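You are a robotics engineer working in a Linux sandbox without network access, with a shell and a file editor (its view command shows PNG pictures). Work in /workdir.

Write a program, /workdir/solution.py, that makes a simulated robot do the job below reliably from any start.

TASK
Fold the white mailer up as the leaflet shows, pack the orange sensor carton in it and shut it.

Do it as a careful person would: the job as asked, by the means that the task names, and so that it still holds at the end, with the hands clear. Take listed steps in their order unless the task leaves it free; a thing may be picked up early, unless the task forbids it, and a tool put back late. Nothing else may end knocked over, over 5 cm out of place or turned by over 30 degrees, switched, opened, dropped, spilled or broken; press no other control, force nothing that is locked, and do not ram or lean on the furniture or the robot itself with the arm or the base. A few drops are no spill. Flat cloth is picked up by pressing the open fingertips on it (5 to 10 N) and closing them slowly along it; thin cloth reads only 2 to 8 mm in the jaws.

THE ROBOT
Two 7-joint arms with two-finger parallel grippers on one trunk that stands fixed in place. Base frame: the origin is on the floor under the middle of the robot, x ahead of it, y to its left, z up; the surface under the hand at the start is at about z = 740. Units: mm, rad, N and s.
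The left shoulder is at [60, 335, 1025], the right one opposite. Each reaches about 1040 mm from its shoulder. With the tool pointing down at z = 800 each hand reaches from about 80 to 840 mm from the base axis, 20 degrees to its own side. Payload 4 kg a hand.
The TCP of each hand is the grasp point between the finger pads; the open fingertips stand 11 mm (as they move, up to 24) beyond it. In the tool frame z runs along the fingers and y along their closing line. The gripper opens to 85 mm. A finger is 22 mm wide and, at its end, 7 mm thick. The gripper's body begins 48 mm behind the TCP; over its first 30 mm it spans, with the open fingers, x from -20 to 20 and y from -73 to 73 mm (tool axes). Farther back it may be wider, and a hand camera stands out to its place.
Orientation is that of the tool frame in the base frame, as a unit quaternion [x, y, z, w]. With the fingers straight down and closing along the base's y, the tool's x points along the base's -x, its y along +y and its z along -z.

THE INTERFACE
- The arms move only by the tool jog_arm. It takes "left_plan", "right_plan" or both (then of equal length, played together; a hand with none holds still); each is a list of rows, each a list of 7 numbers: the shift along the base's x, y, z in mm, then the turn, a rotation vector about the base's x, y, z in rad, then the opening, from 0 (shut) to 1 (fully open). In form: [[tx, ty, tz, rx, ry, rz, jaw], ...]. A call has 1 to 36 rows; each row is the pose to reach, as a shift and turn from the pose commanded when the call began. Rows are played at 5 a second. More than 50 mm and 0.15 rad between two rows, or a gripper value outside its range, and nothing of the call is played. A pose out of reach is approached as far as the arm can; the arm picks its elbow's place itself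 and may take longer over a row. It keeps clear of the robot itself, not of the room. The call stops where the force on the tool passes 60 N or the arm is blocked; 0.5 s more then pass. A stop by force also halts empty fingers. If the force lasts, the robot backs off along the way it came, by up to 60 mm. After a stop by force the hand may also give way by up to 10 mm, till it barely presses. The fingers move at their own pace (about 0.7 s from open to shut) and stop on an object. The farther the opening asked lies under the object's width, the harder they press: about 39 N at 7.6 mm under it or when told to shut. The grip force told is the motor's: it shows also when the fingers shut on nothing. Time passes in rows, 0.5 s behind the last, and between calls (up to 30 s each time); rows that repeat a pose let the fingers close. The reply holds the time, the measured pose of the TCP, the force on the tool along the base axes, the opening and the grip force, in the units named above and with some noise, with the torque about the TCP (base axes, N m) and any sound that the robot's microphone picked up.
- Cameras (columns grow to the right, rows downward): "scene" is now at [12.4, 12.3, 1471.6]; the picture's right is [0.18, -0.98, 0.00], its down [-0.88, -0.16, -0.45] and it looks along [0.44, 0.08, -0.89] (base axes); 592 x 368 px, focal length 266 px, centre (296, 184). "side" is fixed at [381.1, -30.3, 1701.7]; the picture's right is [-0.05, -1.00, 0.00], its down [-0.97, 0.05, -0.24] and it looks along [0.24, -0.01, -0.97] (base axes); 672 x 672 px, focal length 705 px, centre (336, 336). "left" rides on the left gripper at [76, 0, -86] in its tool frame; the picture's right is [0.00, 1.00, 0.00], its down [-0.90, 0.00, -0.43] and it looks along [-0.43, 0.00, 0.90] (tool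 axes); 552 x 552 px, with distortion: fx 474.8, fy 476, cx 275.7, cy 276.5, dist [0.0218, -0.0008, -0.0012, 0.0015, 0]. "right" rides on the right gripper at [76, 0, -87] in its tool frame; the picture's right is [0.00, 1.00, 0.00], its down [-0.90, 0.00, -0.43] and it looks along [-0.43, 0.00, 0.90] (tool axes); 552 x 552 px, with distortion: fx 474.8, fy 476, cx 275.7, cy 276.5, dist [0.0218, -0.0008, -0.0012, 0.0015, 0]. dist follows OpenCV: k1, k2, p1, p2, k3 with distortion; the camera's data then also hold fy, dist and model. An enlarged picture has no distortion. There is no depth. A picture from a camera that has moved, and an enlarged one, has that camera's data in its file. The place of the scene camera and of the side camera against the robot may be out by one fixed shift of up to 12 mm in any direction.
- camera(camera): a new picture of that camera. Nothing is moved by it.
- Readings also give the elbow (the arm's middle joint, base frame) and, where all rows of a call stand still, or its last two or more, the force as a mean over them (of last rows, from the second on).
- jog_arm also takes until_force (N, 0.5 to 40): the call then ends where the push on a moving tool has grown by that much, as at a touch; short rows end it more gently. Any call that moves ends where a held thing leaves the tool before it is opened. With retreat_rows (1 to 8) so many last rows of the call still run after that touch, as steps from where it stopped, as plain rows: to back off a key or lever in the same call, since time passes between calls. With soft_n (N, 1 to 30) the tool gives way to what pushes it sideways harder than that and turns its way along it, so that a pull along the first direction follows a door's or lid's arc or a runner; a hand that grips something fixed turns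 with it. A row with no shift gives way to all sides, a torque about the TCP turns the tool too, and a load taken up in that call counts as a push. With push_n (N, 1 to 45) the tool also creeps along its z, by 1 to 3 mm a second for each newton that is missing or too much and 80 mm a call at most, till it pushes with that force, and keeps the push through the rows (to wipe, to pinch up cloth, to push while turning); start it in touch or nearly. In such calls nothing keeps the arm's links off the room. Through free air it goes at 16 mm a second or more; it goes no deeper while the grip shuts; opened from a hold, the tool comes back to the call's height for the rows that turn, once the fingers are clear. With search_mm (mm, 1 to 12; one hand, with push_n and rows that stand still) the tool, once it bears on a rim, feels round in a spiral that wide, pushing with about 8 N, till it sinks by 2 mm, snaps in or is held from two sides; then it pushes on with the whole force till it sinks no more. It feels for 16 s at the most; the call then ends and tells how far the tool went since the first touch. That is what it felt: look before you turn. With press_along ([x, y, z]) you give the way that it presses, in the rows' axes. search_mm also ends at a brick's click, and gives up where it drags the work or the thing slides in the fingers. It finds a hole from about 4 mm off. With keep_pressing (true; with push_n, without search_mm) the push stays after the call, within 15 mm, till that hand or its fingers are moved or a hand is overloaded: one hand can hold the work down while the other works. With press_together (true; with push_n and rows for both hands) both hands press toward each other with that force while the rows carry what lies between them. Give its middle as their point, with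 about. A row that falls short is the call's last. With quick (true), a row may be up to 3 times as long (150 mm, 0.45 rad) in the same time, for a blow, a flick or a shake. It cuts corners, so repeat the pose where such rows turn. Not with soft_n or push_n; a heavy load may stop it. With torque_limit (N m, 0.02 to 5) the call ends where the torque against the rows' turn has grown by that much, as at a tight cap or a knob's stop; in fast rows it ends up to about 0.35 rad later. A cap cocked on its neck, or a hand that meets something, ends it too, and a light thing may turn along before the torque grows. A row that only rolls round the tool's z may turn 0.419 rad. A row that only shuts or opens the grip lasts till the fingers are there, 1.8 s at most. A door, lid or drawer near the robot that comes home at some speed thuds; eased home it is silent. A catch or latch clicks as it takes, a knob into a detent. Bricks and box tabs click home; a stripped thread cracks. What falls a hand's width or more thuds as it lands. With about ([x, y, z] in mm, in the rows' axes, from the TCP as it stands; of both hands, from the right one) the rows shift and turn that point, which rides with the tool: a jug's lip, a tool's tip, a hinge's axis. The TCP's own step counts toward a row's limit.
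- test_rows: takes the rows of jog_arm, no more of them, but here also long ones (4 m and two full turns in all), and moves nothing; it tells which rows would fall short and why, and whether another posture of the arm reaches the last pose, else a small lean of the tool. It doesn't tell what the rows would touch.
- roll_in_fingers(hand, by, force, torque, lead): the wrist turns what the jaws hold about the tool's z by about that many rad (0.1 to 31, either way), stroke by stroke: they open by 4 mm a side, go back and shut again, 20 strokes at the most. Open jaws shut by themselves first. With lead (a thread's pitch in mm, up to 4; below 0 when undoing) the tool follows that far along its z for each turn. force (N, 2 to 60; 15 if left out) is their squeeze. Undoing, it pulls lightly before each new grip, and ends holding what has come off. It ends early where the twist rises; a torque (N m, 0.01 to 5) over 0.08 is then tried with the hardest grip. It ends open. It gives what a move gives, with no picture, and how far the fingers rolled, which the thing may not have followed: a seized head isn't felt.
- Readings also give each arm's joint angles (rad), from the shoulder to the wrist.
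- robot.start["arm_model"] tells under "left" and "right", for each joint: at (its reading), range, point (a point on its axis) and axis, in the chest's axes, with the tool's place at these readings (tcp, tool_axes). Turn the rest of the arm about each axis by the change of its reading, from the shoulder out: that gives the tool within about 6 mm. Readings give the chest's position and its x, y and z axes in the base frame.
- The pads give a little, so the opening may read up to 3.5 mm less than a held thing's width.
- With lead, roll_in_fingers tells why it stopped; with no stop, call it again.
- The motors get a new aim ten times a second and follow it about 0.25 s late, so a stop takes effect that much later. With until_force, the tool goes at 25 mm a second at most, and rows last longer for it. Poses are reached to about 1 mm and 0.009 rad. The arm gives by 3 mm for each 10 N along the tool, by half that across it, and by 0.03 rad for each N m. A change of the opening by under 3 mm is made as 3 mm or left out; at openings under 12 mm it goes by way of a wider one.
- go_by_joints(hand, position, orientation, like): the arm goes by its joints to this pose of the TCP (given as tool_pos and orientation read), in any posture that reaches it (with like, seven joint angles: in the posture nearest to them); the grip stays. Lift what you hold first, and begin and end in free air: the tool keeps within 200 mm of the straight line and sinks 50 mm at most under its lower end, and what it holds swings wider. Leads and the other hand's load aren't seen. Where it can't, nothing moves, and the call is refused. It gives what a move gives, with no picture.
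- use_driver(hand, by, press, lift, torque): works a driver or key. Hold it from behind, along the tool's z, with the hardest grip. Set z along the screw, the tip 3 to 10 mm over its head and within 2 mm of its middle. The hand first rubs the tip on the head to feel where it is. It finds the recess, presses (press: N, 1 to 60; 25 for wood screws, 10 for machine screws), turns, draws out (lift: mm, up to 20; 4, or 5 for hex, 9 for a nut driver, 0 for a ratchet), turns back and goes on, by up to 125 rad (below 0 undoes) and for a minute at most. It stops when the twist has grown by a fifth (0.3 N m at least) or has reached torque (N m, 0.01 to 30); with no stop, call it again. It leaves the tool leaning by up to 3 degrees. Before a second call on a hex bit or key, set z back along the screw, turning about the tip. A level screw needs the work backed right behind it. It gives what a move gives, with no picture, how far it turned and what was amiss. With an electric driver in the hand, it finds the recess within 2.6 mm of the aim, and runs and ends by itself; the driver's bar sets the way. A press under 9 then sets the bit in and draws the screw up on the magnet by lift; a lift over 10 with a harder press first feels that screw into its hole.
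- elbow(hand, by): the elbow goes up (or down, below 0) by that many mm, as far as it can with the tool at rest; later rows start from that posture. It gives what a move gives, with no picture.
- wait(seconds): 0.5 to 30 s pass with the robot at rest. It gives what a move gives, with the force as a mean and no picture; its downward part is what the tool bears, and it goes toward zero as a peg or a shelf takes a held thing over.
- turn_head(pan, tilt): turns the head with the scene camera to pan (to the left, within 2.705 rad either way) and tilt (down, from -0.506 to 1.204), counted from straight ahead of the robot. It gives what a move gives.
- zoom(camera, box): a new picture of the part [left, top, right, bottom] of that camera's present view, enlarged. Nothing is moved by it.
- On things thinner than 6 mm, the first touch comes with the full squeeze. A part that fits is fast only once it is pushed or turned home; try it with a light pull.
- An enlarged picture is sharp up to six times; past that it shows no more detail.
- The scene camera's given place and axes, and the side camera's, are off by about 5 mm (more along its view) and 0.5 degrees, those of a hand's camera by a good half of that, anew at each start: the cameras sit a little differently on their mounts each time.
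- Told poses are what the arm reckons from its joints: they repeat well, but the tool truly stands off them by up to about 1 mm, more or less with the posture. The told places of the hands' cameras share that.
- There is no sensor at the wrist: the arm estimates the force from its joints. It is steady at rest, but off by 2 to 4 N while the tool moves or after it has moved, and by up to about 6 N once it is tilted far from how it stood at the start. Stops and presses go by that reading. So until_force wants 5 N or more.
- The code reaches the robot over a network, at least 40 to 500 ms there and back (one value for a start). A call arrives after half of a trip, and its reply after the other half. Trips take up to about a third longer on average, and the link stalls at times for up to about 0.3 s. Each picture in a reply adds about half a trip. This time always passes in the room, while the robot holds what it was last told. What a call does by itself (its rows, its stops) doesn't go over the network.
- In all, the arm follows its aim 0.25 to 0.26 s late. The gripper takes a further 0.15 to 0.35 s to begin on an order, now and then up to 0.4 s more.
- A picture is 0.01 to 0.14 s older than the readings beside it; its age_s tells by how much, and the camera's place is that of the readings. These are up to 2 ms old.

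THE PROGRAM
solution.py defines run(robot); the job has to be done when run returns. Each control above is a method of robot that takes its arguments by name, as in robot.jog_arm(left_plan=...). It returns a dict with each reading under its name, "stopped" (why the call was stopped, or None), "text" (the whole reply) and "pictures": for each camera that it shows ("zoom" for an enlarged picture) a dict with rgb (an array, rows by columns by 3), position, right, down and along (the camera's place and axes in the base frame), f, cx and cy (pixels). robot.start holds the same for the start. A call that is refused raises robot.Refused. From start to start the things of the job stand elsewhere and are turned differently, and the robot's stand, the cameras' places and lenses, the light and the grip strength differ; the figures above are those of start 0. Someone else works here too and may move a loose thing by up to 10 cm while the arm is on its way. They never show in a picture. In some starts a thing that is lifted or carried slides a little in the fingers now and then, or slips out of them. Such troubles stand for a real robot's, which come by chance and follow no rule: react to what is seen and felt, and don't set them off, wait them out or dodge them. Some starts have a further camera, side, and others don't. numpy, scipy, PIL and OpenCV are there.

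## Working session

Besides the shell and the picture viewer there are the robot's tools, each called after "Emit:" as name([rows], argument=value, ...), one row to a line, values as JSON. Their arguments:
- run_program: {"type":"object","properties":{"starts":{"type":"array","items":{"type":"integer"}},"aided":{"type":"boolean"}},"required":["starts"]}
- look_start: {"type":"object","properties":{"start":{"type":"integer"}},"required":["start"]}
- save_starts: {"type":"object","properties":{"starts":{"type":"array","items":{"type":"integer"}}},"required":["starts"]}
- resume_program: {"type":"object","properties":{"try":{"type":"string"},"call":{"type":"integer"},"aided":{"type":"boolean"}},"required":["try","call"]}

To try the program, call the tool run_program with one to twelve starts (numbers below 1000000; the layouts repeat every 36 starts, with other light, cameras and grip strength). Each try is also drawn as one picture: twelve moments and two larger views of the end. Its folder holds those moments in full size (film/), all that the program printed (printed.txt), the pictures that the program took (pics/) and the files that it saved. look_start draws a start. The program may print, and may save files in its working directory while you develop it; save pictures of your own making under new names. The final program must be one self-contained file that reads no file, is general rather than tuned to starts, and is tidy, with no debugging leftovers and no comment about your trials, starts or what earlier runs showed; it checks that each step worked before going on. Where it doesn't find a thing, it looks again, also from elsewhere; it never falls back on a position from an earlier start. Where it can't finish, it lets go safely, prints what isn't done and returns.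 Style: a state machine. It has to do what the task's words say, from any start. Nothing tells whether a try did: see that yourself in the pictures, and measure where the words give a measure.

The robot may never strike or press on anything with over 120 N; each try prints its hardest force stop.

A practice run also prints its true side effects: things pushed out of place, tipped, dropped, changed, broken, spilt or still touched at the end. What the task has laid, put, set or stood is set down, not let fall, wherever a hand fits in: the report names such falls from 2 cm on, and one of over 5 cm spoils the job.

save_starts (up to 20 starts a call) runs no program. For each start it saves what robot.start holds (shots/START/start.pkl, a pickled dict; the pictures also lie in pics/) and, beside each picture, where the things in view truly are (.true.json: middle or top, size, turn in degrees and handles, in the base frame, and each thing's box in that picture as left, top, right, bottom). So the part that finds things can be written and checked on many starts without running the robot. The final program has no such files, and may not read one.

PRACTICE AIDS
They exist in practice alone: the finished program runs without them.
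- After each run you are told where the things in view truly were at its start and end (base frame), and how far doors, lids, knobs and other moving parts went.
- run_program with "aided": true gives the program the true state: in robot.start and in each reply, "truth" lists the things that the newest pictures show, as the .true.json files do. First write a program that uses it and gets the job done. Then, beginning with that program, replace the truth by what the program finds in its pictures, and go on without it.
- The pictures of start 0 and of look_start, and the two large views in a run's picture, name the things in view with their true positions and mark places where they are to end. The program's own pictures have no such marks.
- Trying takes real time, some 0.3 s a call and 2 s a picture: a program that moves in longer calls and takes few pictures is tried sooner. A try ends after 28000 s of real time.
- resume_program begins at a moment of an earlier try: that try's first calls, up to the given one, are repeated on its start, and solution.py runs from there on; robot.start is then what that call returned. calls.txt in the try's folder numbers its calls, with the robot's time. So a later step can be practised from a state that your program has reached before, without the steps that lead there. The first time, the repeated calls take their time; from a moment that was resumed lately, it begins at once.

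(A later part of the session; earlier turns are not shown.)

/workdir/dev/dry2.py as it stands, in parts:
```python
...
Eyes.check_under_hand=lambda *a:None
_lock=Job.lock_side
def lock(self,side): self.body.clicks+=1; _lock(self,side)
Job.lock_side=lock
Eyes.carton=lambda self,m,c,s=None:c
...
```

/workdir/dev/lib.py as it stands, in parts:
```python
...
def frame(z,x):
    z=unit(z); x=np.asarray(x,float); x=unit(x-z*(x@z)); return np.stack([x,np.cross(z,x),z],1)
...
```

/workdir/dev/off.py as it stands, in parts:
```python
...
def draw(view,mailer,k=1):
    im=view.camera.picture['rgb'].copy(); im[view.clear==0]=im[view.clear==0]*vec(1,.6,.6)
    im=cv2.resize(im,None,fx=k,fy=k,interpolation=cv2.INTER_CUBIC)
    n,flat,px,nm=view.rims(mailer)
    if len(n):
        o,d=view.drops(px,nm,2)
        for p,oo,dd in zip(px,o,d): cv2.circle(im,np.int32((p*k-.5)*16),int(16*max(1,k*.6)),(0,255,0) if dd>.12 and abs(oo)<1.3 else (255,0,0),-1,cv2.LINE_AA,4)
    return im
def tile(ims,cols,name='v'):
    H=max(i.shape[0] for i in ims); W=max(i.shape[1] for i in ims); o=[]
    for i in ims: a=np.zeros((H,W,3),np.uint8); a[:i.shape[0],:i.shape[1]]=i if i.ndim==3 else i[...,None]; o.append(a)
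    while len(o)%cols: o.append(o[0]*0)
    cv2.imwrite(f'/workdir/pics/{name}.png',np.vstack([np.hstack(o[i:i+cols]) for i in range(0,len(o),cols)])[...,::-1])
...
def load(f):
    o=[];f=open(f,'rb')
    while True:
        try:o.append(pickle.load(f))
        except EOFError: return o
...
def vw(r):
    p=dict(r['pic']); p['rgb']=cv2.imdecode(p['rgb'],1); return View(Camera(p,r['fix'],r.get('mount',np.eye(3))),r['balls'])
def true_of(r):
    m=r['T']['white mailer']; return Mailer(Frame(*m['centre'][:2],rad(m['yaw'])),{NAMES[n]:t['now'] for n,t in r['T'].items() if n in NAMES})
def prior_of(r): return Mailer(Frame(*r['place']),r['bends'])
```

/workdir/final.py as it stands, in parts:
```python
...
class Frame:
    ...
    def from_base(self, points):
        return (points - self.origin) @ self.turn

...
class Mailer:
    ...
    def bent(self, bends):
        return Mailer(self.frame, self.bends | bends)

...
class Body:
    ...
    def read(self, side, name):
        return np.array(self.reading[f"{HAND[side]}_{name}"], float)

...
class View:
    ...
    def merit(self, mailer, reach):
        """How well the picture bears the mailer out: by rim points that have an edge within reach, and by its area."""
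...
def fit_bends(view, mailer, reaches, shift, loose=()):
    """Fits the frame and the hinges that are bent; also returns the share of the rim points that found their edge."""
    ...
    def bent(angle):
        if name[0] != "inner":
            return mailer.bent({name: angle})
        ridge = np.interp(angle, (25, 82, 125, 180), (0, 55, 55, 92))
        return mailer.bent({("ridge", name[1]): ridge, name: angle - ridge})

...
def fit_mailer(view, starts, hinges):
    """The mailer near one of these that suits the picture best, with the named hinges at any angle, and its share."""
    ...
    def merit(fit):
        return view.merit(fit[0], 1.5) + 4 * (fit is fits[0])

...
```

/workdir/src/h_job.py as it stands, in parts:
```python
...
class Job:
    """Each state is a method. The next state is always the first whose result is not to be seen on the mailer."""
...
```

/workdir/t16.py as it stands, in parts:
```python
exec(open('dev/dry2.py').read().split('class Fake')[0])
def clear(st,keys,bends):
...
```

```bash
cd /workdir; cat src/c_arm.py; cat t13.py; cat dev/off.py
```

```text
# ---------------------------------------------------------------- the arms

FINGER_BALLS, TIP_BALLS = [7, 8, 9, 12, 13, 14], [7, 12]


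def hand_balls(pose):
    """Balls (x, y, z, radius) that cover a hand with its camera and wrist."""
    half, tip = pose.jaw / 2, tip_length(pose.jaw)
    balls = [(0, 0, -85, 42), (0, 0, -125, 44), (0, 0, -165, 46), (0, 0, -205, 50),
             (81, 0, -100, 33), (55, 0, -100, 26), (-40, 0, -102, 30)]
    for s in SIDES:
        balls += [(0, s * (half + 4), tip - 8, 12), (0, s * (half + 6), tip - 26, 14),
                  (0, s * (half * 0.8 + 22), tip - 48, 18), (0, s * 50, -58, 26), (60, s * 24, -155, 31)]
    balls = np.array(balls, float)
    return np.c_[balls[:, :3] @ pose.axes.T + pose.at, balls[:, 3]]


def ball_gap(a, b):
    return (np.linalg.norm(a[:, None, :3] - b[:, :3], axis=2) - a[:, None, 3] - b[:, 3]).min(initial=np.inf)


def fingertips(pose):
    return pose.at + vec(*[(0, s * (pose.jaw / 2 + 4), tip_length(pose.jaw)) for s in SIDES]) @ pose.axes.T


def over_table(balls):
    return (balls[:, 2] - balls[:, 3]).min() - TABLE_Z


class Arm:
    """The kinematics of one arm."""

    def __init__(self, model, chest, chest_axes):
        self.zero = np.array(model["at"])
        self.limits = np.array(model["range"])
        self.points = np.array(model["point"]) @ chest_axes + chest
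        self.joint_axes = unit(model["axis"]) @ chest_axes
        self.tcp = np.array(model["tcp"]) @ chest_axes + chest
        tool_axes = np.array(model["tool_axes"]) @ chest_axes
        self.tool_axes = axes(tool_axes[2], tool_axes[0])
        self.span = np.linalg.norm(np.diff(self.points[1::2], axis=0), axis=1).sum()
        self.hand_length = np.linalg.norm(self.tcp - self.points[5])

    def forward(self, joints):
        """The tool's place and axes, and a point and the axis of each joint."""
        turn, shift = np.eye(3), np.zeros(3)
        points, joint_axes = np.empty((2, 7, 3))
        for i, angle in enumerate(joints - self.zero):
            points[i], joint_axes[i] = turn @ self.points[i] + shift, turn @ self.joint_axes[i]
            turn = turn @ rot(self.joint_axes[i] * angle)
            shift = points[i] - turn @ self.points[i]
        return turn @ self.tcp + shift, turn @ self.tool_axes, points, joint_axes

    def follow(self, pose, joints):
        """The joints that the arm comes to from these for the pose, or None."""
        if self.slack(pose) < 0:
            return None
        low, high = self.limits.T
        for i in range(40):
            at, tool_axes, points, joint_axes = self.forward(joints)
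            error = np.r_[(pose.at - at) / 300, cv2.Rodrigues(pose.axes @ tool_axes.T)[0].ravel()]
            if np.abs(error).max() < 1e-3 and i > 8:
                break
            jacobian = np.r_[np.cross(joint_axes, at - points).T / 300, joint_axes.T]
            inverse = jacobian.T @ np.linalg.inv(jacobian @ jacobian.T + 1e-3 * np.eye(6))
            off_limits = -0.3 * ((2 * joints - low - high) / (high - low)) ** 7
            step = inverse @ error + (np.eye(7) - inverse @ jacobian) @ off_limits
            joints = np.clip(joints + step * min(1, 0.4 / (np.abs(step).max() + 1e-9)), low, high)
        return joints if np.abs(error).max() < 5e-3 else None

    def reach(self, pose, joints):
        """Like follow, but the wrist may roll the other way round."""
        found = [self.follow(pose, np.r_[joints[:6], roll]) for roll in (joints[6], 0, -1.8, 1.8)]
        return min((q for q in found if q is not None), default=None,
                   key=lambda q: 0.3 * np.abs(q - joints)[:6].sum() - 5 * min(self.margin(q), 0.4))

    def slack(self, pose):
        """How far the wrist is from being too near to the shoulder, or too far from it."""
        distance = np.linalg.norm(pose.at - pose.axes[:, 2] * self.hand_length - self.points[1])
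        return min(distance - 0.35 * self.span, self.span - 3 - distance)

    def margin(self, joints):
        return np.minimum(joints - self.limits[:, 0], self.limits[:, 1] - joints).min()

    def balls(self, joints, pose):
        """Balls that cover the arm and its hand."""
        points = self.forward(joints)[2]
        links = np.r_[np.linspace(points[1], points[3], 12), np.linspace(points[3], points[5], 10)]
        return np.r_[np.c_[links, np.full(len(links), 58)], hand_balls(pose)]


def between(a, b, share):
    return Pose(a.at + (b.at - a.at) * share, rot(rotvec(b.axes @ a.axes.T) * share) @ a.axes, b.jaw)


def raised(pose, by):
    return pose._replace(at=pose.at + EZ * by)


def rest_pose(side):
    return Pose(vec(420, -side * 400, TABLE_Z + 300), axes(-EZ, EX), 30)


class Body:
    """The robot's two hands, moved along ways of poses in the base frame."""

    def __init__(self, robot):
        self.robot, self.reading, self.clicks = robot, robot.start, 0
        chest = np.array(robot.start["chest position"]), np.array(robot.start["chest axes"])
        self.arms = {s: Arm(robot.start["arm_model"][HAND[s]], *chest) for s in SIDES}
        self.aim = {s: self.pose(s) for s in SIDES}

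    def call(self, control, **arguments):
        try:
            reply = getattr(self.robot, control)(**arguments)
        except self.robot.Refused as refusal:
            raise Setback(f"{control} was refused: {refusal}")
        if "left_tool_pos" in reply:
            self.reading = reply
        self.clicks += "click" in reply["text"]
        return reply

    def read(self, side, name):
        return np.array(self.reading[f"{HAND[side]}_{name}"], float)

    def pose(self, side):
        return Pose(self.read(side, "tool_pos"), Rotation.from_quat(self.read(side, "orientation")).as_matrix(),
                    self.width(side))

    def width(self, side):
        return float(self.read(side, "gripper_width"))

    def holds(self, side):
        return self.width(side) > self.aim[side].jaw + 1.5

    def joints(self, side):
        return self.read(side, "joint angles")

    def balls(self, side):
        return self.arms[side].balls(self.joints(side), self.pose(side))

    def settle(self, side):
        """Takes the hand's measured pose as the one that it was last told."""
        self.aim[side] = self.pose(side)._replace(jaw=self.aim[side].jaw)

    def wait(self, seconds):
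        self.call("wait", seconds=seconds)

    def go(self, side, way, step=30, **options):
        return self.go_both({side: way}, step, **options)

    def go_both(self, ways, step=30, turn=0.12, **options):
        """Moves the hands through their poses in step; returns whether they got to the end without a touch."""
        rows = self.cut_into_rows(ways, step, turn)
        while rows:
            batch = []
            for row in rows[:36]:
                if any(np.linalg.norm(rotvec(row[s].axes @ self.aim[s].axes.T)) > 2.9 for s in ways):
                    break
                batch.append(row)
            plans = {HAND[s] + "_plan": [self.plan_row(s, row[s]) for row in batch] for s in ways}
            reply = self.call("jog_arm", **plans, **options)
            if reply["stopped"]:
                rows = rows[self.note_stop(batch, reply["stopped"]):]
                if "as much as was asked" in reply["stopped"]:
                    return False
                if "left the tool" not in reply["stopped"]:
                    raise Setback(reply["stopped"].split(";")[0])
            else:
                self.aim.update(batch[-1])
                rows = rows[len(batch):]
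                if "short by" in reply["text"]:
                    for side in ways:
                        self.settle(side)
                    raise OutOfReach("a pose was out of reach")
        return True

    def cut_into_rows(self, ways, step, turn):
        rows, last = [], {s: self.aim[s] for s in ways}
        for i in range(max(map(len, ways.values()))):
            goal = {s: way[min(i, len(way) - 1)] for s, way in ways.items()}
            count = max(max(np.linalg.norm(goal[s].at - last[s].at) / step,
                            np.linalg.norm(rotvec(goal[s].axes @ last[s].axes.T)) / turn) for s in ways)
            count = max(1, int(np.ceil(count - 1e-6)))
            rows += [{s: between(last[s], goal[s], (k + 1) / count) for s in ways} for k in range(count)]
            last = goal
        return rows

    def plan_row(self, side, pose):
        aim = self.aim[side]
        return np.r_[pose.at - aim.at, rotvec(pose.axes @ aim.axes.T), np.clip(pose.jaw / FULL_OPENING, 0, 1)].tolist()

    def note_stop(self, batch, reason):
        """A stop leaves both hands aiming at where they are; returns how many rows were played in full."""
        row = re.search(r"row (\d+)", reason)
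        played = min(int(row.group(1)) if row else len(batch), len(batch)) - 1
        self.aim.update(batch[played])
        for side in SIDES:
            self.settle(side)
        return played

    def bear_down(self, side, force):
        """The hand presses down, and keeps doing so until it is moved again."""
        self.go(side, [self.aim[side]] * 3, push_n=force, keep_pressing=True, press_along=[0, 0, -1])
        self.settle(side)

    def route(self, side, goal, room, low):
        """A way to the goal that leaves the hand some room; a low one goes round things rather than over them."""
        arm, start, joints = self.arms[side], self.aim[side], self.joints(side)
        end = arm.reach(goal, joints)
        if end is None:
            raise OutOfReach("a pose is out of reach")
        shares = np.arange(1, 9) / 8
        turns = [arm.forward(joints + (end - joints) * share)[1] for share in shares[:-1]] + [goal.axes]
        wanted = min(25, room(hand_balls(start)), room(hand_balls(goal))) - 3
        top, best = max(start.at[2], goal.at[2]), (-np.inf, None)
        across = unit(np.cross(EZ, goal.at - start.at) + 1e-6)
        detours = [(start, goal)]
        if low:
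            detours += [[pose._replace(at=pose.at + across * s * shift) for pose in (start, goal)]
                        for shift in range(30, 181, 30) for s in SIDES]
        detours += [[raised(pose, top + rise - pose.at[2]) for pose in (start, goal)] for rise in (0, 50, 100, 160)]
        for a, b in detours:
            way = [Pose(a.at + (b.at - a.at) * share, turn, goal.jaw) for share, turn in zip(shares, turns)]
            way = [a] * (a is not start) + way + [goal] * (b is not goal)
            checks = [between(p, q, share) for p, q in zip([start] + way, way) for share in (0.33, 0.67, 1)]
            least = min(room(hand_balls(pose)) if arm.slack(pose) > 0 else -999 for pose in checks)
            if least >= wanted:
                return way
            best = max(best, (least, way), key=lambda entry: entry[0])
        return best[1]

    def travel(self, goals, room, low=False):
        """Takes hands through free air to their goals; room tells how far a hand's balls are from things."""
        ways = {}
        for side, goal in goals.items():
            self.settle(side)
            other = self.balls(-side)
            ways[side] = self.route(side, goal, lambda balls: min(room(balls), ball_gap(balls, other)), low)
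        self.go_both(ways, step=48, turn=0.145)
        for side in goals:
            self.settle(side)


exec(open('dev/off.py').read())
import sys
rng=np.random.default_rng(1); D=float(sys.argv[2]); HANDV=len(sys.argv)>4
for f in sorted(glob.glob(f'data/looks_{sys.argv[3]}.pkl'))[int(sys.argv[1])::2]:
    out=[]; seen=set(); n=0; low=[1,1]; R=load(f)
    for r in R:
        if r['kind']!='mailer' or (r['call'] in seen) or r.get('hand',False)!=HANDV: continue
        seen.add(r['call']); v=vw(r)
        if v.camera.focal[0]<600 and not HANDV: continue
        e=prior_of(r); t=true_of(r); H=r['hinges']
        if t.frame.offset(e.frame)>150 or max(abs(e[k]-t[k]) for k in ('back','lid','tuck') if k not in H or k=='floor' ) >25 if any(k not in H for k in ('back','lid','tuck')) else False: continue
        a=rng.uniform(0,7); e=e.moved(Frame(*(e.frame.place+D*vec(np.cos(a),np.sin(a),rng.choice([-1,1])/200))))
        try: m,sh=fit_mailer(v,[e]+[e.bent(H)]*bool(H),[h for h in H if h[0]!='ridge'])
        except Setback: out.append(f"{r['call']}:FAIL"); continue
        s=v.silhouette(m)>0; cov=v.evidence[s].sum()/v.clear[s].sum()
        n+=1; bad={short(k):(round(m[k]),round(t[k])) for k in H if abs(m[k]-t[k])>10}; off=m.frame.offset(t.frame)
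        if bad or off>6+4*HANDV: out.append(f"{r['call']}:{off:.0f}mm/{sh:.2f}/{cov:.2f}"+str(bad).replace("'",'').replace(' ',''))
        else: low=np.minimum(low,(sh,cov))
    print(f[11:-4],n,np.round(low,2),' '.join(out),flush=True)
import pickle,glob,os,time
for f in sorted(glob.glob('/workdir/src/[a-h]_*.py')): exec(compile(open(f).read(),f,'exec'))
np.set_printoptions(precision=2,suppress=True,linewidth=170)
def mkarms(model): return {s:Arm(model[HAND[s]],vec(0,0,1024.9),np.eye(3)) for s in SIDES}
def shot_balls(arms,sh,only=None):
    return np.concatenate([arms[s].balls(np.array(sh['q'][HAND[s]]),Pose(*sh['pose'][HAND[s]],sh['w'][HAND[s]])) for s in SIDES])
def draw(view,mailer,k=1):
    im=view.camera.picture['rgb'].copy(); im[view.clear==0]=im[view.clear==0]*vec(1,.6,.6)
    im=cv2.resize(im,None,fx=k,fy=k,interpolation=cv2.INTER_CUBIC)
    n,flat,px,nm=view.rims(mailer)
    if len(n):
        o,d=view.drops(px,nm,2)
        for p,oo,dd in zip(px,o,d): cv2.circle(im,np.int32((p*k-.5)*16),int(16*max(1,k*.6)),(0,255,0) if dd>.12 and abs(oo)<1.3 else (255,0,0),-1,cv2.LINE_AA,4)
    return im
def tile(ims,cols,name='v'):
    H=max(i.shape[0] for i in ims); W=max(i.shape[1] for i in ims); o=[]
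    for i in ims: a=np.zeros((H,W,3),np.uint8); a[:i.shape[0],:i.shape[1]]=i if i.ndim==3 else i[...,None]; o.append(a)
    while len(o)%cols: o.append(o[0]*0)
    cv2.imwrite(f'/workdir/pics/{name}.png',np.vstack([np.hstack(o[i:i+cols]) for i in range(0,len(o),cols)])[...,::-1])
import json
def truth(s):
    T=json.load(open(glob.glob(f'/workdir/shots/{s}/pics/*scene.true.json')[0])); T=T if isinstance(T,list) else T['things']; return {t['name']:t for t in T}
def start_view(s,crop=False):
    st=pickle.load(open(f'/workdir/shots/{s}/start.pkl','rb')); arms=mkarms(st['arm_model'])
    balls=np.concatenate([arms[k].balls(np.array(st[HAND[k]+'_joint angles']),Pose(np.array(st[HAND[k]+'_tool_pos']),Rotation.from_quat(st[HAND[k]+'_orientation']).as_matrix(),85)) for k in SIDES])
    p=dict(st['pictures']['scene'])
    if crop:
        px=Camera(p).project(np.array([[150,0,740],[1050,0,740],[520,560,740],[520,-560,740.]])); l,t=np.maximum(px.min(0),0).astype(int); r,b=px.max(0).astype(int)
        p['rgb']=cv2.resize(p['rgb'][t:b,l:r],None,fx=1.7,fy=1.7,interpolation=cv2.INTER_CUBIC); p['f']*=1.7; p['cx']=(p['cx']-l)*1.7; p['cy']=(p['cy']-t)*1.7
    return st,View(Camera(p),balls)
def mapim(view,t,things=(),k=1):
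    g=table_grid(t.LOW,t.HIGH,t.CELL); im=np.stack([view.on_table(view.rgb[...,i].copy(),g) for i in range(3)],-1).clip(0,255).astype(np.uint8)
    im[np.abs(t.inside)<5]=(0,255,0); im[t.from_things==0]=(255,0,255); im[t.from_tall==0]=(160,0,0)
    for polys,col in things:
        for f in polys: cv2.polylines(im,[np.int32(((f[:,:2]-t.LOW)/t.CELL)[:,::-1]*16)],True,col,1,cv2.LINE_AA,4)
    return np.ascontiguousarray(im[250:25:-1,310:40:-1])
def load(f):
    o=[];f=open(f,'rb')
    while True:
        try:o.append(pickle.load(f))
        except EOFError: return o
NAMES = {"front wall": "front", "back wall": "back", "lid": "lid", "tuck flap": "tuck"}
for _s, _w in HAND.items():
    NAMES |= {f"{_w} {a}": (b, _s) for a, b in (("front ear", "front ear"), ("back ear", "back ear"), ("outer wall", "outer"), ("wall top", "ridge"), ("inner wall", "inner"), ("lid wing", "wing"))}
def short(n): return n[:2] if isinstance(n, str) else "LR"[n[1] > 0] + "".join(w[0] for w in n[0].split())
def vw(r):
    p=dict(r['pic']); p['rgb']=cv2.imdecode(p['rgb'],1); return View(Camera(p,r['fix'],r.get('mount',np.eye(3))),r['balls'])
def true_of(r):
    m=r['T']['white mailer']; return Mailer(Frame(*m['centre'][:2],rad(m['yaw'])),{NAMES[n]:t['now'] for n,t in r['T'].items() if n in NAMES})
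def prior_of(r): return Mailer(Frame(*r['place']),r['bends'])
```

```bash
cd /workdir; python3 - <<'E'
s=open('dev/dry2.py').read()
s=s.replace('''_lock=Job.lock_side
def lock(self,side): self.body.clicks+=1; _lock(self,side)
Job.lock_side=lock''','''_creep=Job.creep
def creep(self,stance,*keys,**k):
    _creep(self,stance,*keys,**k)
    if keys[-1]==(86,12,14): self.body.clicks+=1
Job.creep=creep''')
open('dev/dry2.py','w').write(s)
E
nproc; (python3 dev/dry2.py fine 0 | grep -v "^[0-9]* \(LIFT\|STEER\|SWING\|CREASE\|PARK\)" > o1.txt &  python3 dev/dry2.py fine 21 | grep -v "^[0-9]* \(LIFT\|STEER\|SWING\|CREASE\|PARK\)" > o2.txt; wait); cat o1.txt o2.txt
```

```text
2
--- 0 {}
324 FOLD_EARS(1,) r-link/(front ear1):-1.0 r-link/(back ear1):-0.9
390 FOLD_EARS(-1,) l-link/(front ear-1):-1.0 l-black/(inner-1):5.4 l-J7:0.0 l-link/(back ear-1):-0.9
451 RAISE_SIDE(1,) r-link/(inner1):-1.3 r-black/(wing1):5.0 r-black/tuck:1.2
512 RAISE_SIDE(-1,) l-link/(inner-1):-1.3 l-black/(wing-1):5.0 l-black/tuck:0.7
583 LOCK_SIDE(1,) r-link/(inner1):-1.2 r-black/lid:1.1 r-black/tuck:-1.1 r-link/(ridge1):-0.4 rT-black/tuck:0.2 rT-link/tuck:4.4
653 LOCK_SIDE(-1,) l-link/(inner-1):-1.2 l-black/lid:1.1 l-black/tuck:-1.1 l-link/(ridge-1):-0.4 lT-black/tuck:0.2 lT-link/tuck:3.3
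695 PACK() l-link/tuck:-1.4 l-link/lid:-1.4
748 BEND_FLAPS() l-link/(wing-1):0.1 r-link/(wing1):0.1 r-link/tuck:2.6
--- 21 {}
360 FOLD_EARS(1,) r-link/(front ear1):-1.0 r-J7:0.0 r-link/(back ear1):-0.9
426 FOLD_EARS(-1,) l-link/(front ear-1):-1.0 l-black/(inner-1):5.4 l-J7:0.0 l-link/(back ear-1):-0.9
488 RAISE_SIDE(1,) r-link/(inner1):-1.3 r-black/(wing1):5.0 r-black/tuck:1.2
549 RAISE_SIDE(-1,) l-link/(inner-1):-1.3 l-black/(wing-1):5.0 l-black/tuck:0.7
619 LOCK_SIDE(1,) r-link/(inner1):-1.2 r-black/lid:1.1 r-black/tuck:-1.1 r-link/(ridge1):-0.4 rT-black/tuck:0.2 rT-link/tuck:4.4
690 LOCK_SIDE(-1,) l-link/(inner-1):-1.2 l-black/lid:1.1 l-black/tuck:-1.1 l-link/(ridge-1):-0.4 lT-black/tuck:0.2 lT-link/tuck:3.3
728 PACK() lT-black/(wing-1):-0.6 lT-link/(wing-1):-0.1 lT-palm/(wing-1):-1.1 l-link/tuck:-1.4 l-link/lid:-1.4
781 BEND_FLAPS() l-link/(wing-1):0.1 r-link/(wing1):0.1 r-link/tuck:2.6Traceback (most recent call last):
  File "/workdir/dev/dry2.py", line 75, in <module>
    try: j.enter(state,part)
         ~~~~~~~^^^^^^^^^^^^
  File "/workdir/src/h_job.py", line 92, in enter
    getattr(self, state.name.lower())(*part)
    ~~~~~~~~~~~~~~~~~~~~~~~~~~~~~~~~~^^^^^^^
  File "/workdir/src/h_job.py", line 506, in shut
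    self.creep(shutter, *way[1:])
    ~~~~~~~~~~^^^^^^^^^^^^^^^^^^^
  File "/workdir/dev/dry2.py", line 53, in creep
    if keys[-1]==(86,12,14): self.body.clicks+=1
       ^^^^^^^^^^^^^^^^^^^^
ValueError: operands could not be broadcast together with shapes (2,) (3,) 
Traceback (most recent call last):
  File "/workdir/dev/dry2.py", line 75, in <module>
    try: j.enter(state,part)
         ~~~~~~~^^^^^^^^^^^^
  File "/workdir/src/h_job.py", line 92, in enter
    getattr(self, state.name.lower())(*part)
    ~~~~~~~~~~~~~~~~~~~~~~~~~~~~~~~~~^^^^^^^
  File "/workdir/src/h_job.py", line 506, in shut
    self.creep(shutter, *way[1:])
    ~~~~~~~~~~^^^^^^^^^^^^^^^^^^^
  File "/workdir/dev/dry2.py", line 53, in creep
    if keys[-1]==(86,12,14): self.body.clicks+=1
       ^^^^^^^^^^^^^^^^^^^^
ValueError: operands could not be broadcast together with shapes (2,) (3,) 
```

```bash
cd /workdir; grep -n "mailer\|==" runs/065_start163/log.txt | tail -40 | cut -c1-220; cat src/e_vision.py | sed -n 1,300p
```

```text
346:== 300 659 WITHDRAW
349:== 302 665 INSPECT
350:  mailer err -1.1,-0.9,-0.3 {} share 0.88,0.88 views 1 cpu 0.8
353:== 304 665 LOCK_SIDE -1
388:== 338 735 WITHDRAW
393:== 342 747 INSPECT
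394:  mailer err -0.5,-0.3,-0.7 {} share 0.86,0.86 views 1 cpu 0.8
397:== 344 747 PACK
416:== 362 786 WITHDRAW
419:== 364 793 INSPECT
420:  mailer err -0.8,-0.5,-0.6 {} share 0.80,0.80,0.81 views 1 cpu 2.9
424:== 366 793 BEND_FLAPS
445:== 386 845 WITHDRAW
447:== 387 849 INSPECT
448:  mailer err 0.7,-0.5,-0.6 {} share 0.62,0.70,0.77 views 1 cpu 4.9
451:== 388 849 SHUT
479:== 415 905 WITHDRAW
483:== 418 911 INSPECT
485:  mailer err -1.4,-1.8,-0.7 {li:(83,91)} hand share 0.53,0.78,0.79 views 1 cpu 4.5
487:== 420 915 WITHDRAW
490:== 421 924 SHUT
518:== 448 972 WITHDRAW
522:== 451 979 INSPECT
524:  mailer err -1.1,-1.0,0.1 {li:(84,92)} hand share 0.81,0.81,0.84 views 1 cpu 3.8
526:== 453 984 WITHDRAW
529:== 454 992 SHUT
557:== 481 1041 WITHDRAW
561:== 484 1048 INSPECT
563:  mailer err -2.0,-1.1,-0.2 {li:(84,92)} hand share 0.83,0.79,0.81 views 1 cpu 4.2
565:== 486 1052 WITHDRAW
568:== 487 1061 SHUT
596:== 514 1111 WITHDRAW
600:== 517 1118 INSPECT
602:  mailer err -2.2,-1.3,-0.4 {li:(84,92)} hand share 0.73,0.86 views 1 cpu 2.5
604:== 519 1122 WITHDRAW
607:== 520 1129 SHUT
635:== 547 1179 WITHDRAW
639:== 550 1186 INSPECT
641:  mailer err -2.2,-1.2,-0.5 {li:(84,92)} hand share 0.83,0.80,0.81 views 1 cpu 3.7
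643:== 552 1190 WITHDRAW
# ---------------------------------------------------------------- pictures

TALLEST = 275.0  # nothing on the table is higher than the leaflet
SLAB_THICKNESS = 40.0  # the table's near sides look like its top
WOOD_TO_CARD = 0.43  # how much lower log(red / blue) is on white card than on the wood
AREA_PER_RIM_POINT = 150.0  # mm² of card colour that tell as much as one point of a rim
CARD_SHADES = np.float32([(-20, 25, 80), (-110, 10, 110)]).T  # colour mixes in which lit card and shaded card stand out


def sample(image, pixels):
    u, v = np.float32(pixels - 0.5).reshape(-1, pixels.shape[-2], 2).transpose(2, 0, 1)
    values = cv2.remap(image, u, v, cv2.INTER_LINEAR, borderMode=cv2.BORDER_REPLICATE)
    return values.reshape(pixels.shape[:-1] + image.shape[2:])


class Camera:
    """A pinhole camera; fix is the shift and turn of its mount against what the robot tells, in the mount's axes."""

    def __init__(self, picture, fix=np.zeros(6), mount=np.eye(3)):
        self.picture, self.mount = picture, mount
        self.eye = np.array(picture["position"]) + mount @ fix[:3]
        self.axes = rot(mount @ fix[3:]) @ np.array([picture["right"], picture["down"], picture["along"]]).T
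        self.focal = vec(picture["f"], picture.get("fy", picture["f"]))
        self.centre = vec(picture["cx"], picture["cy"])
        self.size = vec(*picture["rgb"].shape[1::-1])

    def project(self, points):
        local = (points - self.eye) @ self.axes
        x, y = np.moveaxis(local[..., :2] / np.maximum(local[..., 2:], 1), -1, 0)
        k1, k2, p1, p2, k3 = self.picture.get("dist", np.zeros(5))
        r2 = np.minimum(x * x + y * y, 2)
        radial = 1 + r2 * (k1 + r2 * (k2 + r2 * k3))
        bent = [x * radial + 2 * p1 * x * y + p2 * (r2 + 2 * x * x), y * radial + p1 * (r2 + 2 * y * y) + 2 * p2 * x * y]
        return np.stack(bent, -1) * self.focal + self.centre

    def rays(self, pixels):
        plane = (pixels - self.centre) / self.focal
        k1 = self.picture.get("dist", np.zeros(5))[0]
        plane = plane / (1 + k1 * (plane ** 2).sum(-1, keepdims=True))
        return np.concatenate([plane, np.ones_like(plane[..., :1])], -1) @ self.axes.T

    def scale(self, point):
        """Pixels to the mm at this point."""
        return self.focal[0] / ((point - self.eye) @ self.axes[:, 2])


class View:
    """A picture, made ready for finding card in it; balls cover what of the robot may be in the way."""

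    def __init__(self, camera, balls):
        self.camera = camera
        rgb = camera.picture["rgb"].astype(np.float32)
        self.rgb = cv2.GaussianBlur(rgb, (0, 0), 1.0) + 4
        clear = np.ones(rgb.shape[:2], np.uint8)
        for ball in balls:
            way = ball[:3] - camera.eye
            depth, distance = way @ camera.axes[:, 2], np.linalg.norm(way)
            if depth > ball[3] * 1.2 and depth > 0.4 * distance:
                radius = camera.focal[0] * (ball[3] + 2) / depth * (distance / depth) ** 0.5
                cv2.circle(clear, np.int32(camera.project(ball[:3])), int(radius) + 1, 0, -1)
        self.clear = clear.astype(np.float32)
        warmth = np.log(self.rgb[..., 0] / self.rgb[..., 2])
        lit = (clear > 0) & (self.rgb.mean(2) > 40)
        if lit.mean() < 0.05:
            raise Setback("the picture is dark or blocked")
        wood = lit & (np.abs(warmth - np.percentile(warmth[lit], 88)) < 0.2)
        self.wood_colour = np.median(self.rgb[wood], 0)
        self.warmth = warmth - np.median(warmth[wood])
        self.shades = cv2.GaussianBlur(rgb / self.wood_colour @ CARD_SHADES, (0, 0), 0.7)
        self.light = self.rgb.mean(2) / self.wood_colour.mean()
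        white = np.clip((-self.warmth / WOOD_TO_CARD - 0.25) * 2.5, 0, 1) * np.clip((self.light - 0.25) * 5, 0, 1)
        self.cardness = (2 * white - 1) * self.clear
        self.evidence = (white - (1 - white) * np.clip((self.light - 0.55) * 4, 0, 1)) * self.clear

    def sees(self, pixels):
        inside = ((pixels > 1) & (pixels < self.camera.size - 1)).all(-1)
        return inside & (sample(self.clear, pixels) > 0.99)

    def on_table(self, image, points):
        """The image's values at points in space, and 0 where the picture doesn't reach."""
        pixels = self.camera.project(points)
        return sample(image, pixels) * ((pixels > 0) & (pixels < self.camera.size)).all(-1)

    def silhouette(self, mailer, height=-np.inf):
        """The part of the picture that the mailer's panels fill; only those count that reach above this height."""
        mask = np.zeros(self.clear.shape, np.uint8)
        for face in mailer.faces():
            if face[:, 2].max() > TABLE_Z + height:
                cv2.fillPoly(mask, [np.int32((self.camera.project(face) - 0.5) * 16)], 1, shift=4)
        return mask

    def rims(self, mailer):
        """Where the picture should turn from a face of the card to a dark cut edge or to the table.

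        Returns the numbers of those rim points' panels, their flat places, their pixels and the normals there.
        """
        camera = self.camera
        middle = mailer.place(RIM_PANEL, RIM_PLACE + EZ * CARD / 2)
        to_eye = np.einsum("nij,ni->nj", mailer.turns[RIM_PANEL], unit(camera.eye - middle))
        cut_shows = RIM_CUT & ((to_eye * RIM_OUTWARD).sum(1) > 0.25)
        near, far = (RIM_PLACE + np.outer(which, EZ * CARD) for which in (to_eye[:, 2] > 0, to_eye[:, 2] <= 0))
        at_near, at_far, along, outside = camera.project(mailer.place(RIM_PANEL, np.array([
            near, far, near + np.cross(EZ, RIM_OUTWARD), np.where(cut_shows[:, None], far, near) + RIM_OUTWARD])))
        normals = unit((along - at_near)[:, ::-1] * (1, -1) + 1e-9)
        normals *= np.where(((outside - at_near) * normals).sum(1) < 0, -1, 1)[:, None]
        depth = (middle - camera.eye) @ camera.axes[:, 2]
        before, beyond = (mailer.first_hit(camera.eye, camera.rays(pixels)) - depth for pixels in (
            at_near - 1.5 * normals, np.where(cut_shows[:, None], at_far, at_near) + 2.5 * normals))
        cut_shows &= (before > -3) & (beyond > -3)
        outline = (np.abs(before) < 8) & (np.abs(to_eye[:, 2]) > 0.15) & np.isinf(beyond)
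        shown = np.r_[outline | (cut_shows & np.isfinite(before)), cut_shows & np.isfinite(beyond)]
        pixels, normals = np.r_[at_near, at_far], np.r_[normals, -normals]
        shown &= self.sees(pixels - normals * 3) & self.sees(pixels + normals * 3)
        return np.tile(RIM_PANEL, 2)[shown], np.r_[near, far][shown], pixels[shown], normals[shown]

    def merit(self, mailer, reach):
        """How well the picture bears the mailer out: by rim points that have an edge within reach, and by its area."""
        area = self.evidence[self.silhouette(mailer) > 0].sum() / self.camera.scale(mailer.frame.origin) ** 2
        _, _, pixels, normals = self.rims(mailer)
        if not len(pixels):
            return -np.inf
        offsets, drop = self.drops(pixels, normals, reach)
        shown = np.clip((drop - 0.1) / 0.2, 0, 1) * (1 - 0.4 * (offsets / (reach + 1)) ** 2)
        return (2 * shown - 1).sum() + area / AREA_PER_RIM_POINT

    def drops(self, pixels, normals, reach):
        """How far along each normal, within reach, the picture turns darker most clearly, and by what share."""
        offsets = np.arange(-reach - 1.5, reach + 1.6, 0.5)
        profile = sample(self.shades, pixels[:, None] + normals[:, None] * offsets[:, None])
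        drop = (profile[:, :-4] - profile[:, 4:]) / (np.maximum(profile[:, :-4], profile[:, 4:]).clip(0) + (10, 35))
        slope, offsets = profile[:, 1:-3] - profile[:, 3:-1], offsets[2:-2]
        peak = (slope[:, 1:-1] >= slope[:, :-2]) & (slope[:, 1:-1] > slope[:, 2:])
        nearness = 1 - 0.5 * (offsets[1:-1, None] / (reach + 0.5)) ** 2
        merit = (peak * np.minimum(drop[:, 1:-1], (0.35, 0.3)) * nearness).reshape(len(pixels), -1)
        (step, shade), rows = np.divmod(merit.argmax(1) + 2, 2), np.arange(len(pixels))
        a, b, c = (slope[rows, step + k, shade] for k in (-1, 0, 1))
        between = np.clip(0.5 * (a - c) / np.minimum(a - 2 * b + c, -1e-6), -1, 1)
        return offsets[step] + 0.5 * between, np.where(merit.max(1) > 0, drop[rows, step, shade], 0)


def fit_rims(views, build, spread, reaches):
    """Finds the parameters with which the mailer's rims lie on the pictures' edges.

    build(parameters) gives the mailer and a camera for each view; spread is how far each parameter may be from 0.
    Returns the parameters, their standard errors, and the share of the rim points that found their edge.
    """
    values, nudges = np.zeros(len(spread)), np.diag(spread * 1e-3)
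    for reach in reaches:
        mailer, cameras = build(values)
        matches = []
        for view, camera in zip(views, cameras):
            view.camera = camera
            panels, flat, pixels, normals = view.rims(mailer)
            if len(panels) < 12:
                raise Setback("too little of the mailer is in view")
            scale = camera.scale(mailer.frame.origin)
            offsets, drop = view.drops(pixels, normals, max(1.5, round(reach * scale)))
            matches.append((panels, flat, pixels + normals * offsets[:, None], normals / scale, drop))
        strength = np.clip((np.concatenate([match[-1] for match in matches]) - 0.08) / 0.15, 0, 1)

        def misses(parameters):
            model, eyes = build(parameters)
            return np.concatenate([((eye.project(model.place(panel, flat)) - found) * across).sum(1)
                                   for eye, (panel, flat, found, across, _) in zip(eyes, matches)])

        miss = misses(values)
        jacobian = np.stack([(misses(values + nudge) - miss) / nudge.sum() for nudge in nudges], 1)
        for _ in range(4):
            weight = strength / (1 + (miss / (0.3 * reach)) ** 2) ** 2
            normal = (jacobian.T * weight) @ jacobian + np.diag(spread ** -2.0)
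            step = -np.linalg.solve(normal, jacobian.T @ (weight * miss) + values / spread ** 2)
            values, miss = values + step, miss + jacobian @ step
    return values, np.sqrt(np.diag(np.linalg.inv(normal))), np.mean((strength > 0.3) & (np.abs(miss) < 1.2))


def table_grid(low, high, cell):
    x, y = np.meshgrid(np.arange(low[0], high[0], cell), np.arange(low[1], high[1], cell), indexing="ij")
    return np.stack([x, y, np.full(x.shape, TABLE_Z)], -1)


def search_mailer(view, mailer, yaws, cell=4.0):
    """The frames at which the mailer's silhouette suits the picture best, the best first."""
    grid = table_grid((-40, -800), (1200, 800), cell)
    seen = view.on_table(view.cardness, grid).astype(np.float32)
    eye, origin = view.camera.eye, mailer.frame.origin
    size, found = int(720 / cell), []
    for yaw in yaws:
        shape = np.zeros((size, size), np.uint8)
        for face in mailer.moved(Frame(*origin[:2], yaw)).faces():
            shadow = eye + (face - eye) * (eye[2] - TABLE_Z) / (eye[2] - face[:, 2:])
            cv2.fillPoly(shape, [np.int32(((shadow - origin)[:, 1::-1] / cell + size // 2) * 16)], 1, shift=4)
        around = cv2.dilate(shape, np.ones((9, 9), np.uint8)) - shape
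        pattern = np.float32(shape / shape.sum() - around / around.sum())
        score = cv2.filter2D(seen, -1, pattern, borderType=cv2.BORDER_CONSTANT)
        best = np.unravel_index(score.argmax(), score.shape)
        found.append((score[best] / 2, Frame(*grid[best][:2], yaw)))
    return max(found, key=lambda entry: entry[0])


def fit_frame(view, mailer, reaches):
    def build(values):
        return mailer.moved(Frame(*(mailer.frame.place + values))), [view.camera]

    return build(fit_rims([view], build, vec(30, 30, 0.1), reaches)[0])[0]


def fit_bends(view, mailer, reaches, shift, loose=()):
    """Fits the frame and the hinges that are bent; also returns the share of the rim points that found their edge."""
    hinges = [name for name in HINGES if abs(mailer[name]) + abs(mailer[PANELS[name].parent]) > 3 or name in loose]

    def build(values):
        bends = {name: mailer[name] + change for name, change in zip(hinges, values[3:])}
        return Mailer(Frame(*(mailer.frame.place + values[:3])), mailer.bends | bends), [view.camera]

    spread = np.r_[shift, shift, shift / 150, [8 if name in loose else 2 for name in hinges]]
    values, _, share = fit_rims([view], build, spread, reaches)
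    return build(values)[0], share


def scan_hinge(view, mailer, name):
    """The mailer with this hinge at the angle that the picture bears out best."""
    def bent(angle):
        if name[0] != "inner":
            return mailer.bent({name: angle})
        ridge = np.interp(angle, (25, 82, 125, 180), (0, 55, 55, 92))
        return mailer.bent({("ridge", name[1]): ridge, name: angle - ridge})

    now = roll(mailer, name[1]) if name[0] == "inner" else mailer[name]
    low, high = BEND_RANGES[name if name in BEND_RANGES else name[0]]
    rough = max(np.arange(low, high + 1, 4), key=lambda angle: view.merit(bent(angle), 3.5))
    angles = np.r_[now + np.arange(-4, 5), rough + np.arange(-3, 4)]
    return bent(max(angles, key=lambda angle: view.merit(bent(angle), 2) - 0.05 * abs(angle - now)))


def fit_mailer(view, starts, hinges):
    """The mailer near one of these that suits the picture best, with the named hinges at any angle, and its share."""
    def refit(mailer):
        for name in sorted(hinges, key=HINGES.index):
            mailer = scan_hinge(view, mailer, name)
        return fit_bends(view, mailer, (9, 6, 4, 3, 2, 2), 10, hinges)

    def merit(fit):
        return view.merit(fit[0], 1.5) + 4 * (fit is fits[0])

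    fits = [refit(fit_frame(view, mailer, (20, 12, 8, 5, 3))) for mailer in starts]
    best, share = max(fits, key=merit)
    if share < 0.85:
        fits += [refit(best), refit(starts[0].moved(best.frame))]
    return max(fits, key=merit)


def fit_mounts(scene, hand_views, mailer):
    """Fits the flat blank and the mounts of the scene camera and of one hand's camera to all views at once."""
    views = [scene] + hand_views
    told = [view.camera for view in views]

    def build(values):
        fixes = [values[3:9]] + [values[9:]] * len(hand_views)
        return (mailer.moved(Frame(*(mailer.frame.place + values[:3]))),
                [Camera(camera.picture, fix, camera.mount) for camera, fix in zip(told, fixes)])

    spread = np.r_[30, 30, 0.1, [10] * 3, [0.01] * 3, [3] * 3, [0.005] * 3]
    values, _, share = fit_rims(views, build, spread, (24, 16, 12, 8, 5, 3, 2, 2))
    return values[3:9], values[9:], build(values)[0], share


Carton = namedtuple("Carton", "frame size")


def carton_faces(camera, carton, lift):
    """The pixel outlines of the carton's silhouette and top."""
    corners = vec(*[(x, y, z) for z in (0, 1) for x in (-0.5, 0.5) for y in (-0.5, 0.5)]) * carton.size + EZ * lift
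    pixels = np.int32((camera.project(carton.frame.to_base(corners)) - 0.5) * 16)
    return cv2.convexHull(pixels), cv2.convexHull(pixels[4:])


def orangeness(view):
    redness = np.log(view.rgb[..., 0] / view.rgb[..., 1]) - np.log(view.wood_colour[0] / view.wood_colour[1])
    return np.clip((view.warmth - 0.2) * 4, 0, 1) * np.clip((redness - 0.12) * 6, 0, 1) * view.clear


def spot_carton(view, near):
    """Roughly where the orange patch is that looks most like a part of the carton, or None."""
    count, _, stats, middles = cv2.connectedComponentsWithStats(np.uint8(orangeness(view) > 0.5))
    best = (0, None)
    for area, pixel in zip(stats[1:count, cv2.CC_STAT_AREA], middles[1:]):
        ray = view.camera.rays(pixel + 0.5)
        point = view.camera.eye + ray * (TABLE_Z + CARTON[2] / 2 - view.camera.eye[2]) / ray[2]
        area = area / view.camera.scale(point) ** 2
        merit = min(area, 900) / (100 + np.linalg.norm(point - near))
        if 200 < area < 9000 and merit > best[0]:
            best = (merit, point)
    return best[1]


def fit_carton(view, mailer, near):
    """The carton's pose near this point, lying flat or on its long side, and how well it fits (at best 1)."""
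    camera, orange = view.camera, orangeness(view)
    white = np.maximum(view.cardness, 0)
    behind = cv2.dilate(view.silhouette(mailer), np.ones((5, 5), np.uint8))
```

```bash
cd /workdir; sed -i 's/if keys\[-1\]==(86,12,14)/if tuple(keys[-1])==(86,12,14)/' dev/dry2.py; sed 's/if d\[a\]<7: s.note(f"{h}{.T.\*s.free}-{n}\/{PN\[DP\[j\[a\]\]\]}",d\[a\]-1.5)/&; (n=="black" and d[a]<2.5 and PN[DP[j[a]]]=="tuck") and print(h,m.frame.from_base(p.at).round(),(p.axes[:,2]@m.frame.turn).round(2))/' dev/dry2.py > dev/dry3.py; python3 dev/dry3.py fine 0 | grep -A40 "RAISE_SIDE(-1" | head -50
```

```text
512 RAISE_SIDE(-1,) l-link/(inner-1):-1.3 l-black/(wing-1):5.0 l-black/tuck:0.7
r [ 83. -12.  66.] [-0.  0. -1.]
r [ 83. -12.  66.] [-0.  0. -1.]
r [ 79. -12.  65.] [-0.  0. -1.]
r [ 79. -12.  65.] [-0.  0. -1.]
r [ 75. -12.  65.] [-0.  0. -1.]
r [ 75. -12.  65.] [-0.  0. -1.]
r [ 75. -12.  57.] [-0.  0. -1.]
r [ 75. -12.  49.] [-0.  0. -1.]
r [ 75. -12.  49.] [-0.  0. -1.]
r [ 76. -12.  46.] [-0.  0. -1.]
r [ 76. -12.  46.] [-0.  0. -1.]
r [ 81. -12.  45.] [-0.  0. -1.]
r [ 81. -12.  45.] [-0.  0. -1.]
r [ 84. -12.  46.] [-0.  0. -1.]
r [ 84. -12.  46.] [-0.  0. -1.]
r [ 85. -12.  48.] [-0.  0. -1.]
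r [ 85. -12.  48.] [-0.  0. -1.]
r [ 91. -12.  45.] [-0.  0. -1.]
r [ 91. -12.  45.] [-0.  0. -1.]
r [ 93. -12.  45.] [-0.  0. -1.]
r [ 93. -12.  45.] [-0.  0. -1.]
r [ 93. -12.  41.] [-0.  0. -1.]
r [ 90. -12.  39.] [-0.  0. -1.]
r [ 85. -12.  46.] [-0.  0. -1.]
r [ 85. -12.  46.] [-0.  0. -1.]
r [ 85. -12.  68.] [-0.  0. -1.]
r [ 85. -12.  91.] [-0.  0. -1.]
r [ 85. -12. 114.] [-0.  0. -1.]
r [ 85. -12. 114.] [ 0.    0.01 -1.  ]
583 LOCK_SIDE(1,) r-link/(inner1):-1.2 r-black/lid:1.1 r-black/tuck:-1.1 r-link/(ridge1):-0.4 rT-black/tuck:0.2 rT-link/tuck:4.4
l [-83. -12.  66.] [ 0.  0. -1.]
l [-83. -12.  66.] [ 0.  0. -1.]
l [-79. -12.  65.] [ 0.  0. -1.]
l [-79. -12.  65.] [ 0.  0. -1.]
l [-75. -12.  65.] [ 0.  0. -1.]
l [-75. -12.  65.] [ 0.  0. -1.]
l [-75. -12.  57.] [ 0.  0. -1.]
l [-75. -12.  49.] [ 0.  0. -1.]
l [-75. -12.  49.] [ 0.  0. -1.]
l [-76. -12.  46.] [ 0.  0. -1.]
```

```bash
cd /workdir; ls data | tail -30; cat > t20.py <<'E'
exec(open('dev/off.py').read())
import sys
R=[r for r in load('runs/065_start163/looks.pkl') if r['kind']=='mailer' and r.get('hand')]
ims=[]
for r in R[:2]:
    v=vw(r); e=prior_of(r); t=true_of(r); H=r['hinges']
    m,sh=fit_mailer(v,[e]+[e.bent(H)]*bool(H),[h for h in H if h[0]!='ridge'])
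    print(r['call'],H,{k:round(m[k]) for k in H},sh, v.merit(m,1.5), v.merit(t,1.5), t.frame.from_base(v.camera.eye))
    m2,s2=fit_bends(v,m.bent({'lid':91,'tuck':88,'back':90}),(9,6,4,3,2,2),10,()); print('  fixed',s2,v.merit(m2,1.5),t.frame.from_base(m2.frame.origin), {k:round(m2[k]) for k in H})
    ims+=[draw(v,m,1),draw(v,m2,1)]
tile(ims,2)
E
python3 t20.py
```

```text
looks_057_131.pkl
looks_057_132.pkl
looks_057_134.pkl
looks_057_137.pkl
looks_057_138.pkl
looks_057_139.pkl
looks_057_140.pkl
looks_061_149.pkl
looks_062_149.pkl
looks_063_149.pkl
looks_065_156.pkl
looks_065_157.pkl
looks_065_158.pkl
looks_065_159.pkl
looks_065_160.pkl
looks_065_161.pkl
looks_065_162.pkl
looks_065_163.pkl
looks_065_164.pkl
looks_065_165.pkl
looks_065_166.pkl
looks_065_167.pkl
maps.pkl
r060
survey_14.pkl
survey_20.pkl
survey_24.pkl
survey_25.pkl
survey_33.pkl
survey_4.pkl
420 {'back': np.float64(91.54616727021788), 'lid': np.float64(-2.1101640102974892), 'tuck': np.float64(49.544735225527965)} {'back': 91, 'lid': 83, 'tuck': 86} 0.7956204379562044 209.64498925466933 123.89977244570451 [238.35 -49.65 335.03]
  fixed 0.7959183673469388 216.66738995381203 [-1.64 -1.79  0.  ] {'back': 91, 'lid': 91, 'tuck': 88}
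453 {'back': np.float64(91.43562776908237), 'lid': np.float64(83.27572360445106), 'tuck': np.float64(85.98085388917715)} {'back': 91, 'lid': 84, 'tuck': 85} 0.8102189781021898 209.5721427433358 187.78349919547406 [240.32 -45.26 334.45]
  fixed 0.8125 222.64601728395897 [-1.1 -0.9  0. ] {'back': 91, 'lid': 91, 'tuck': 88}
```

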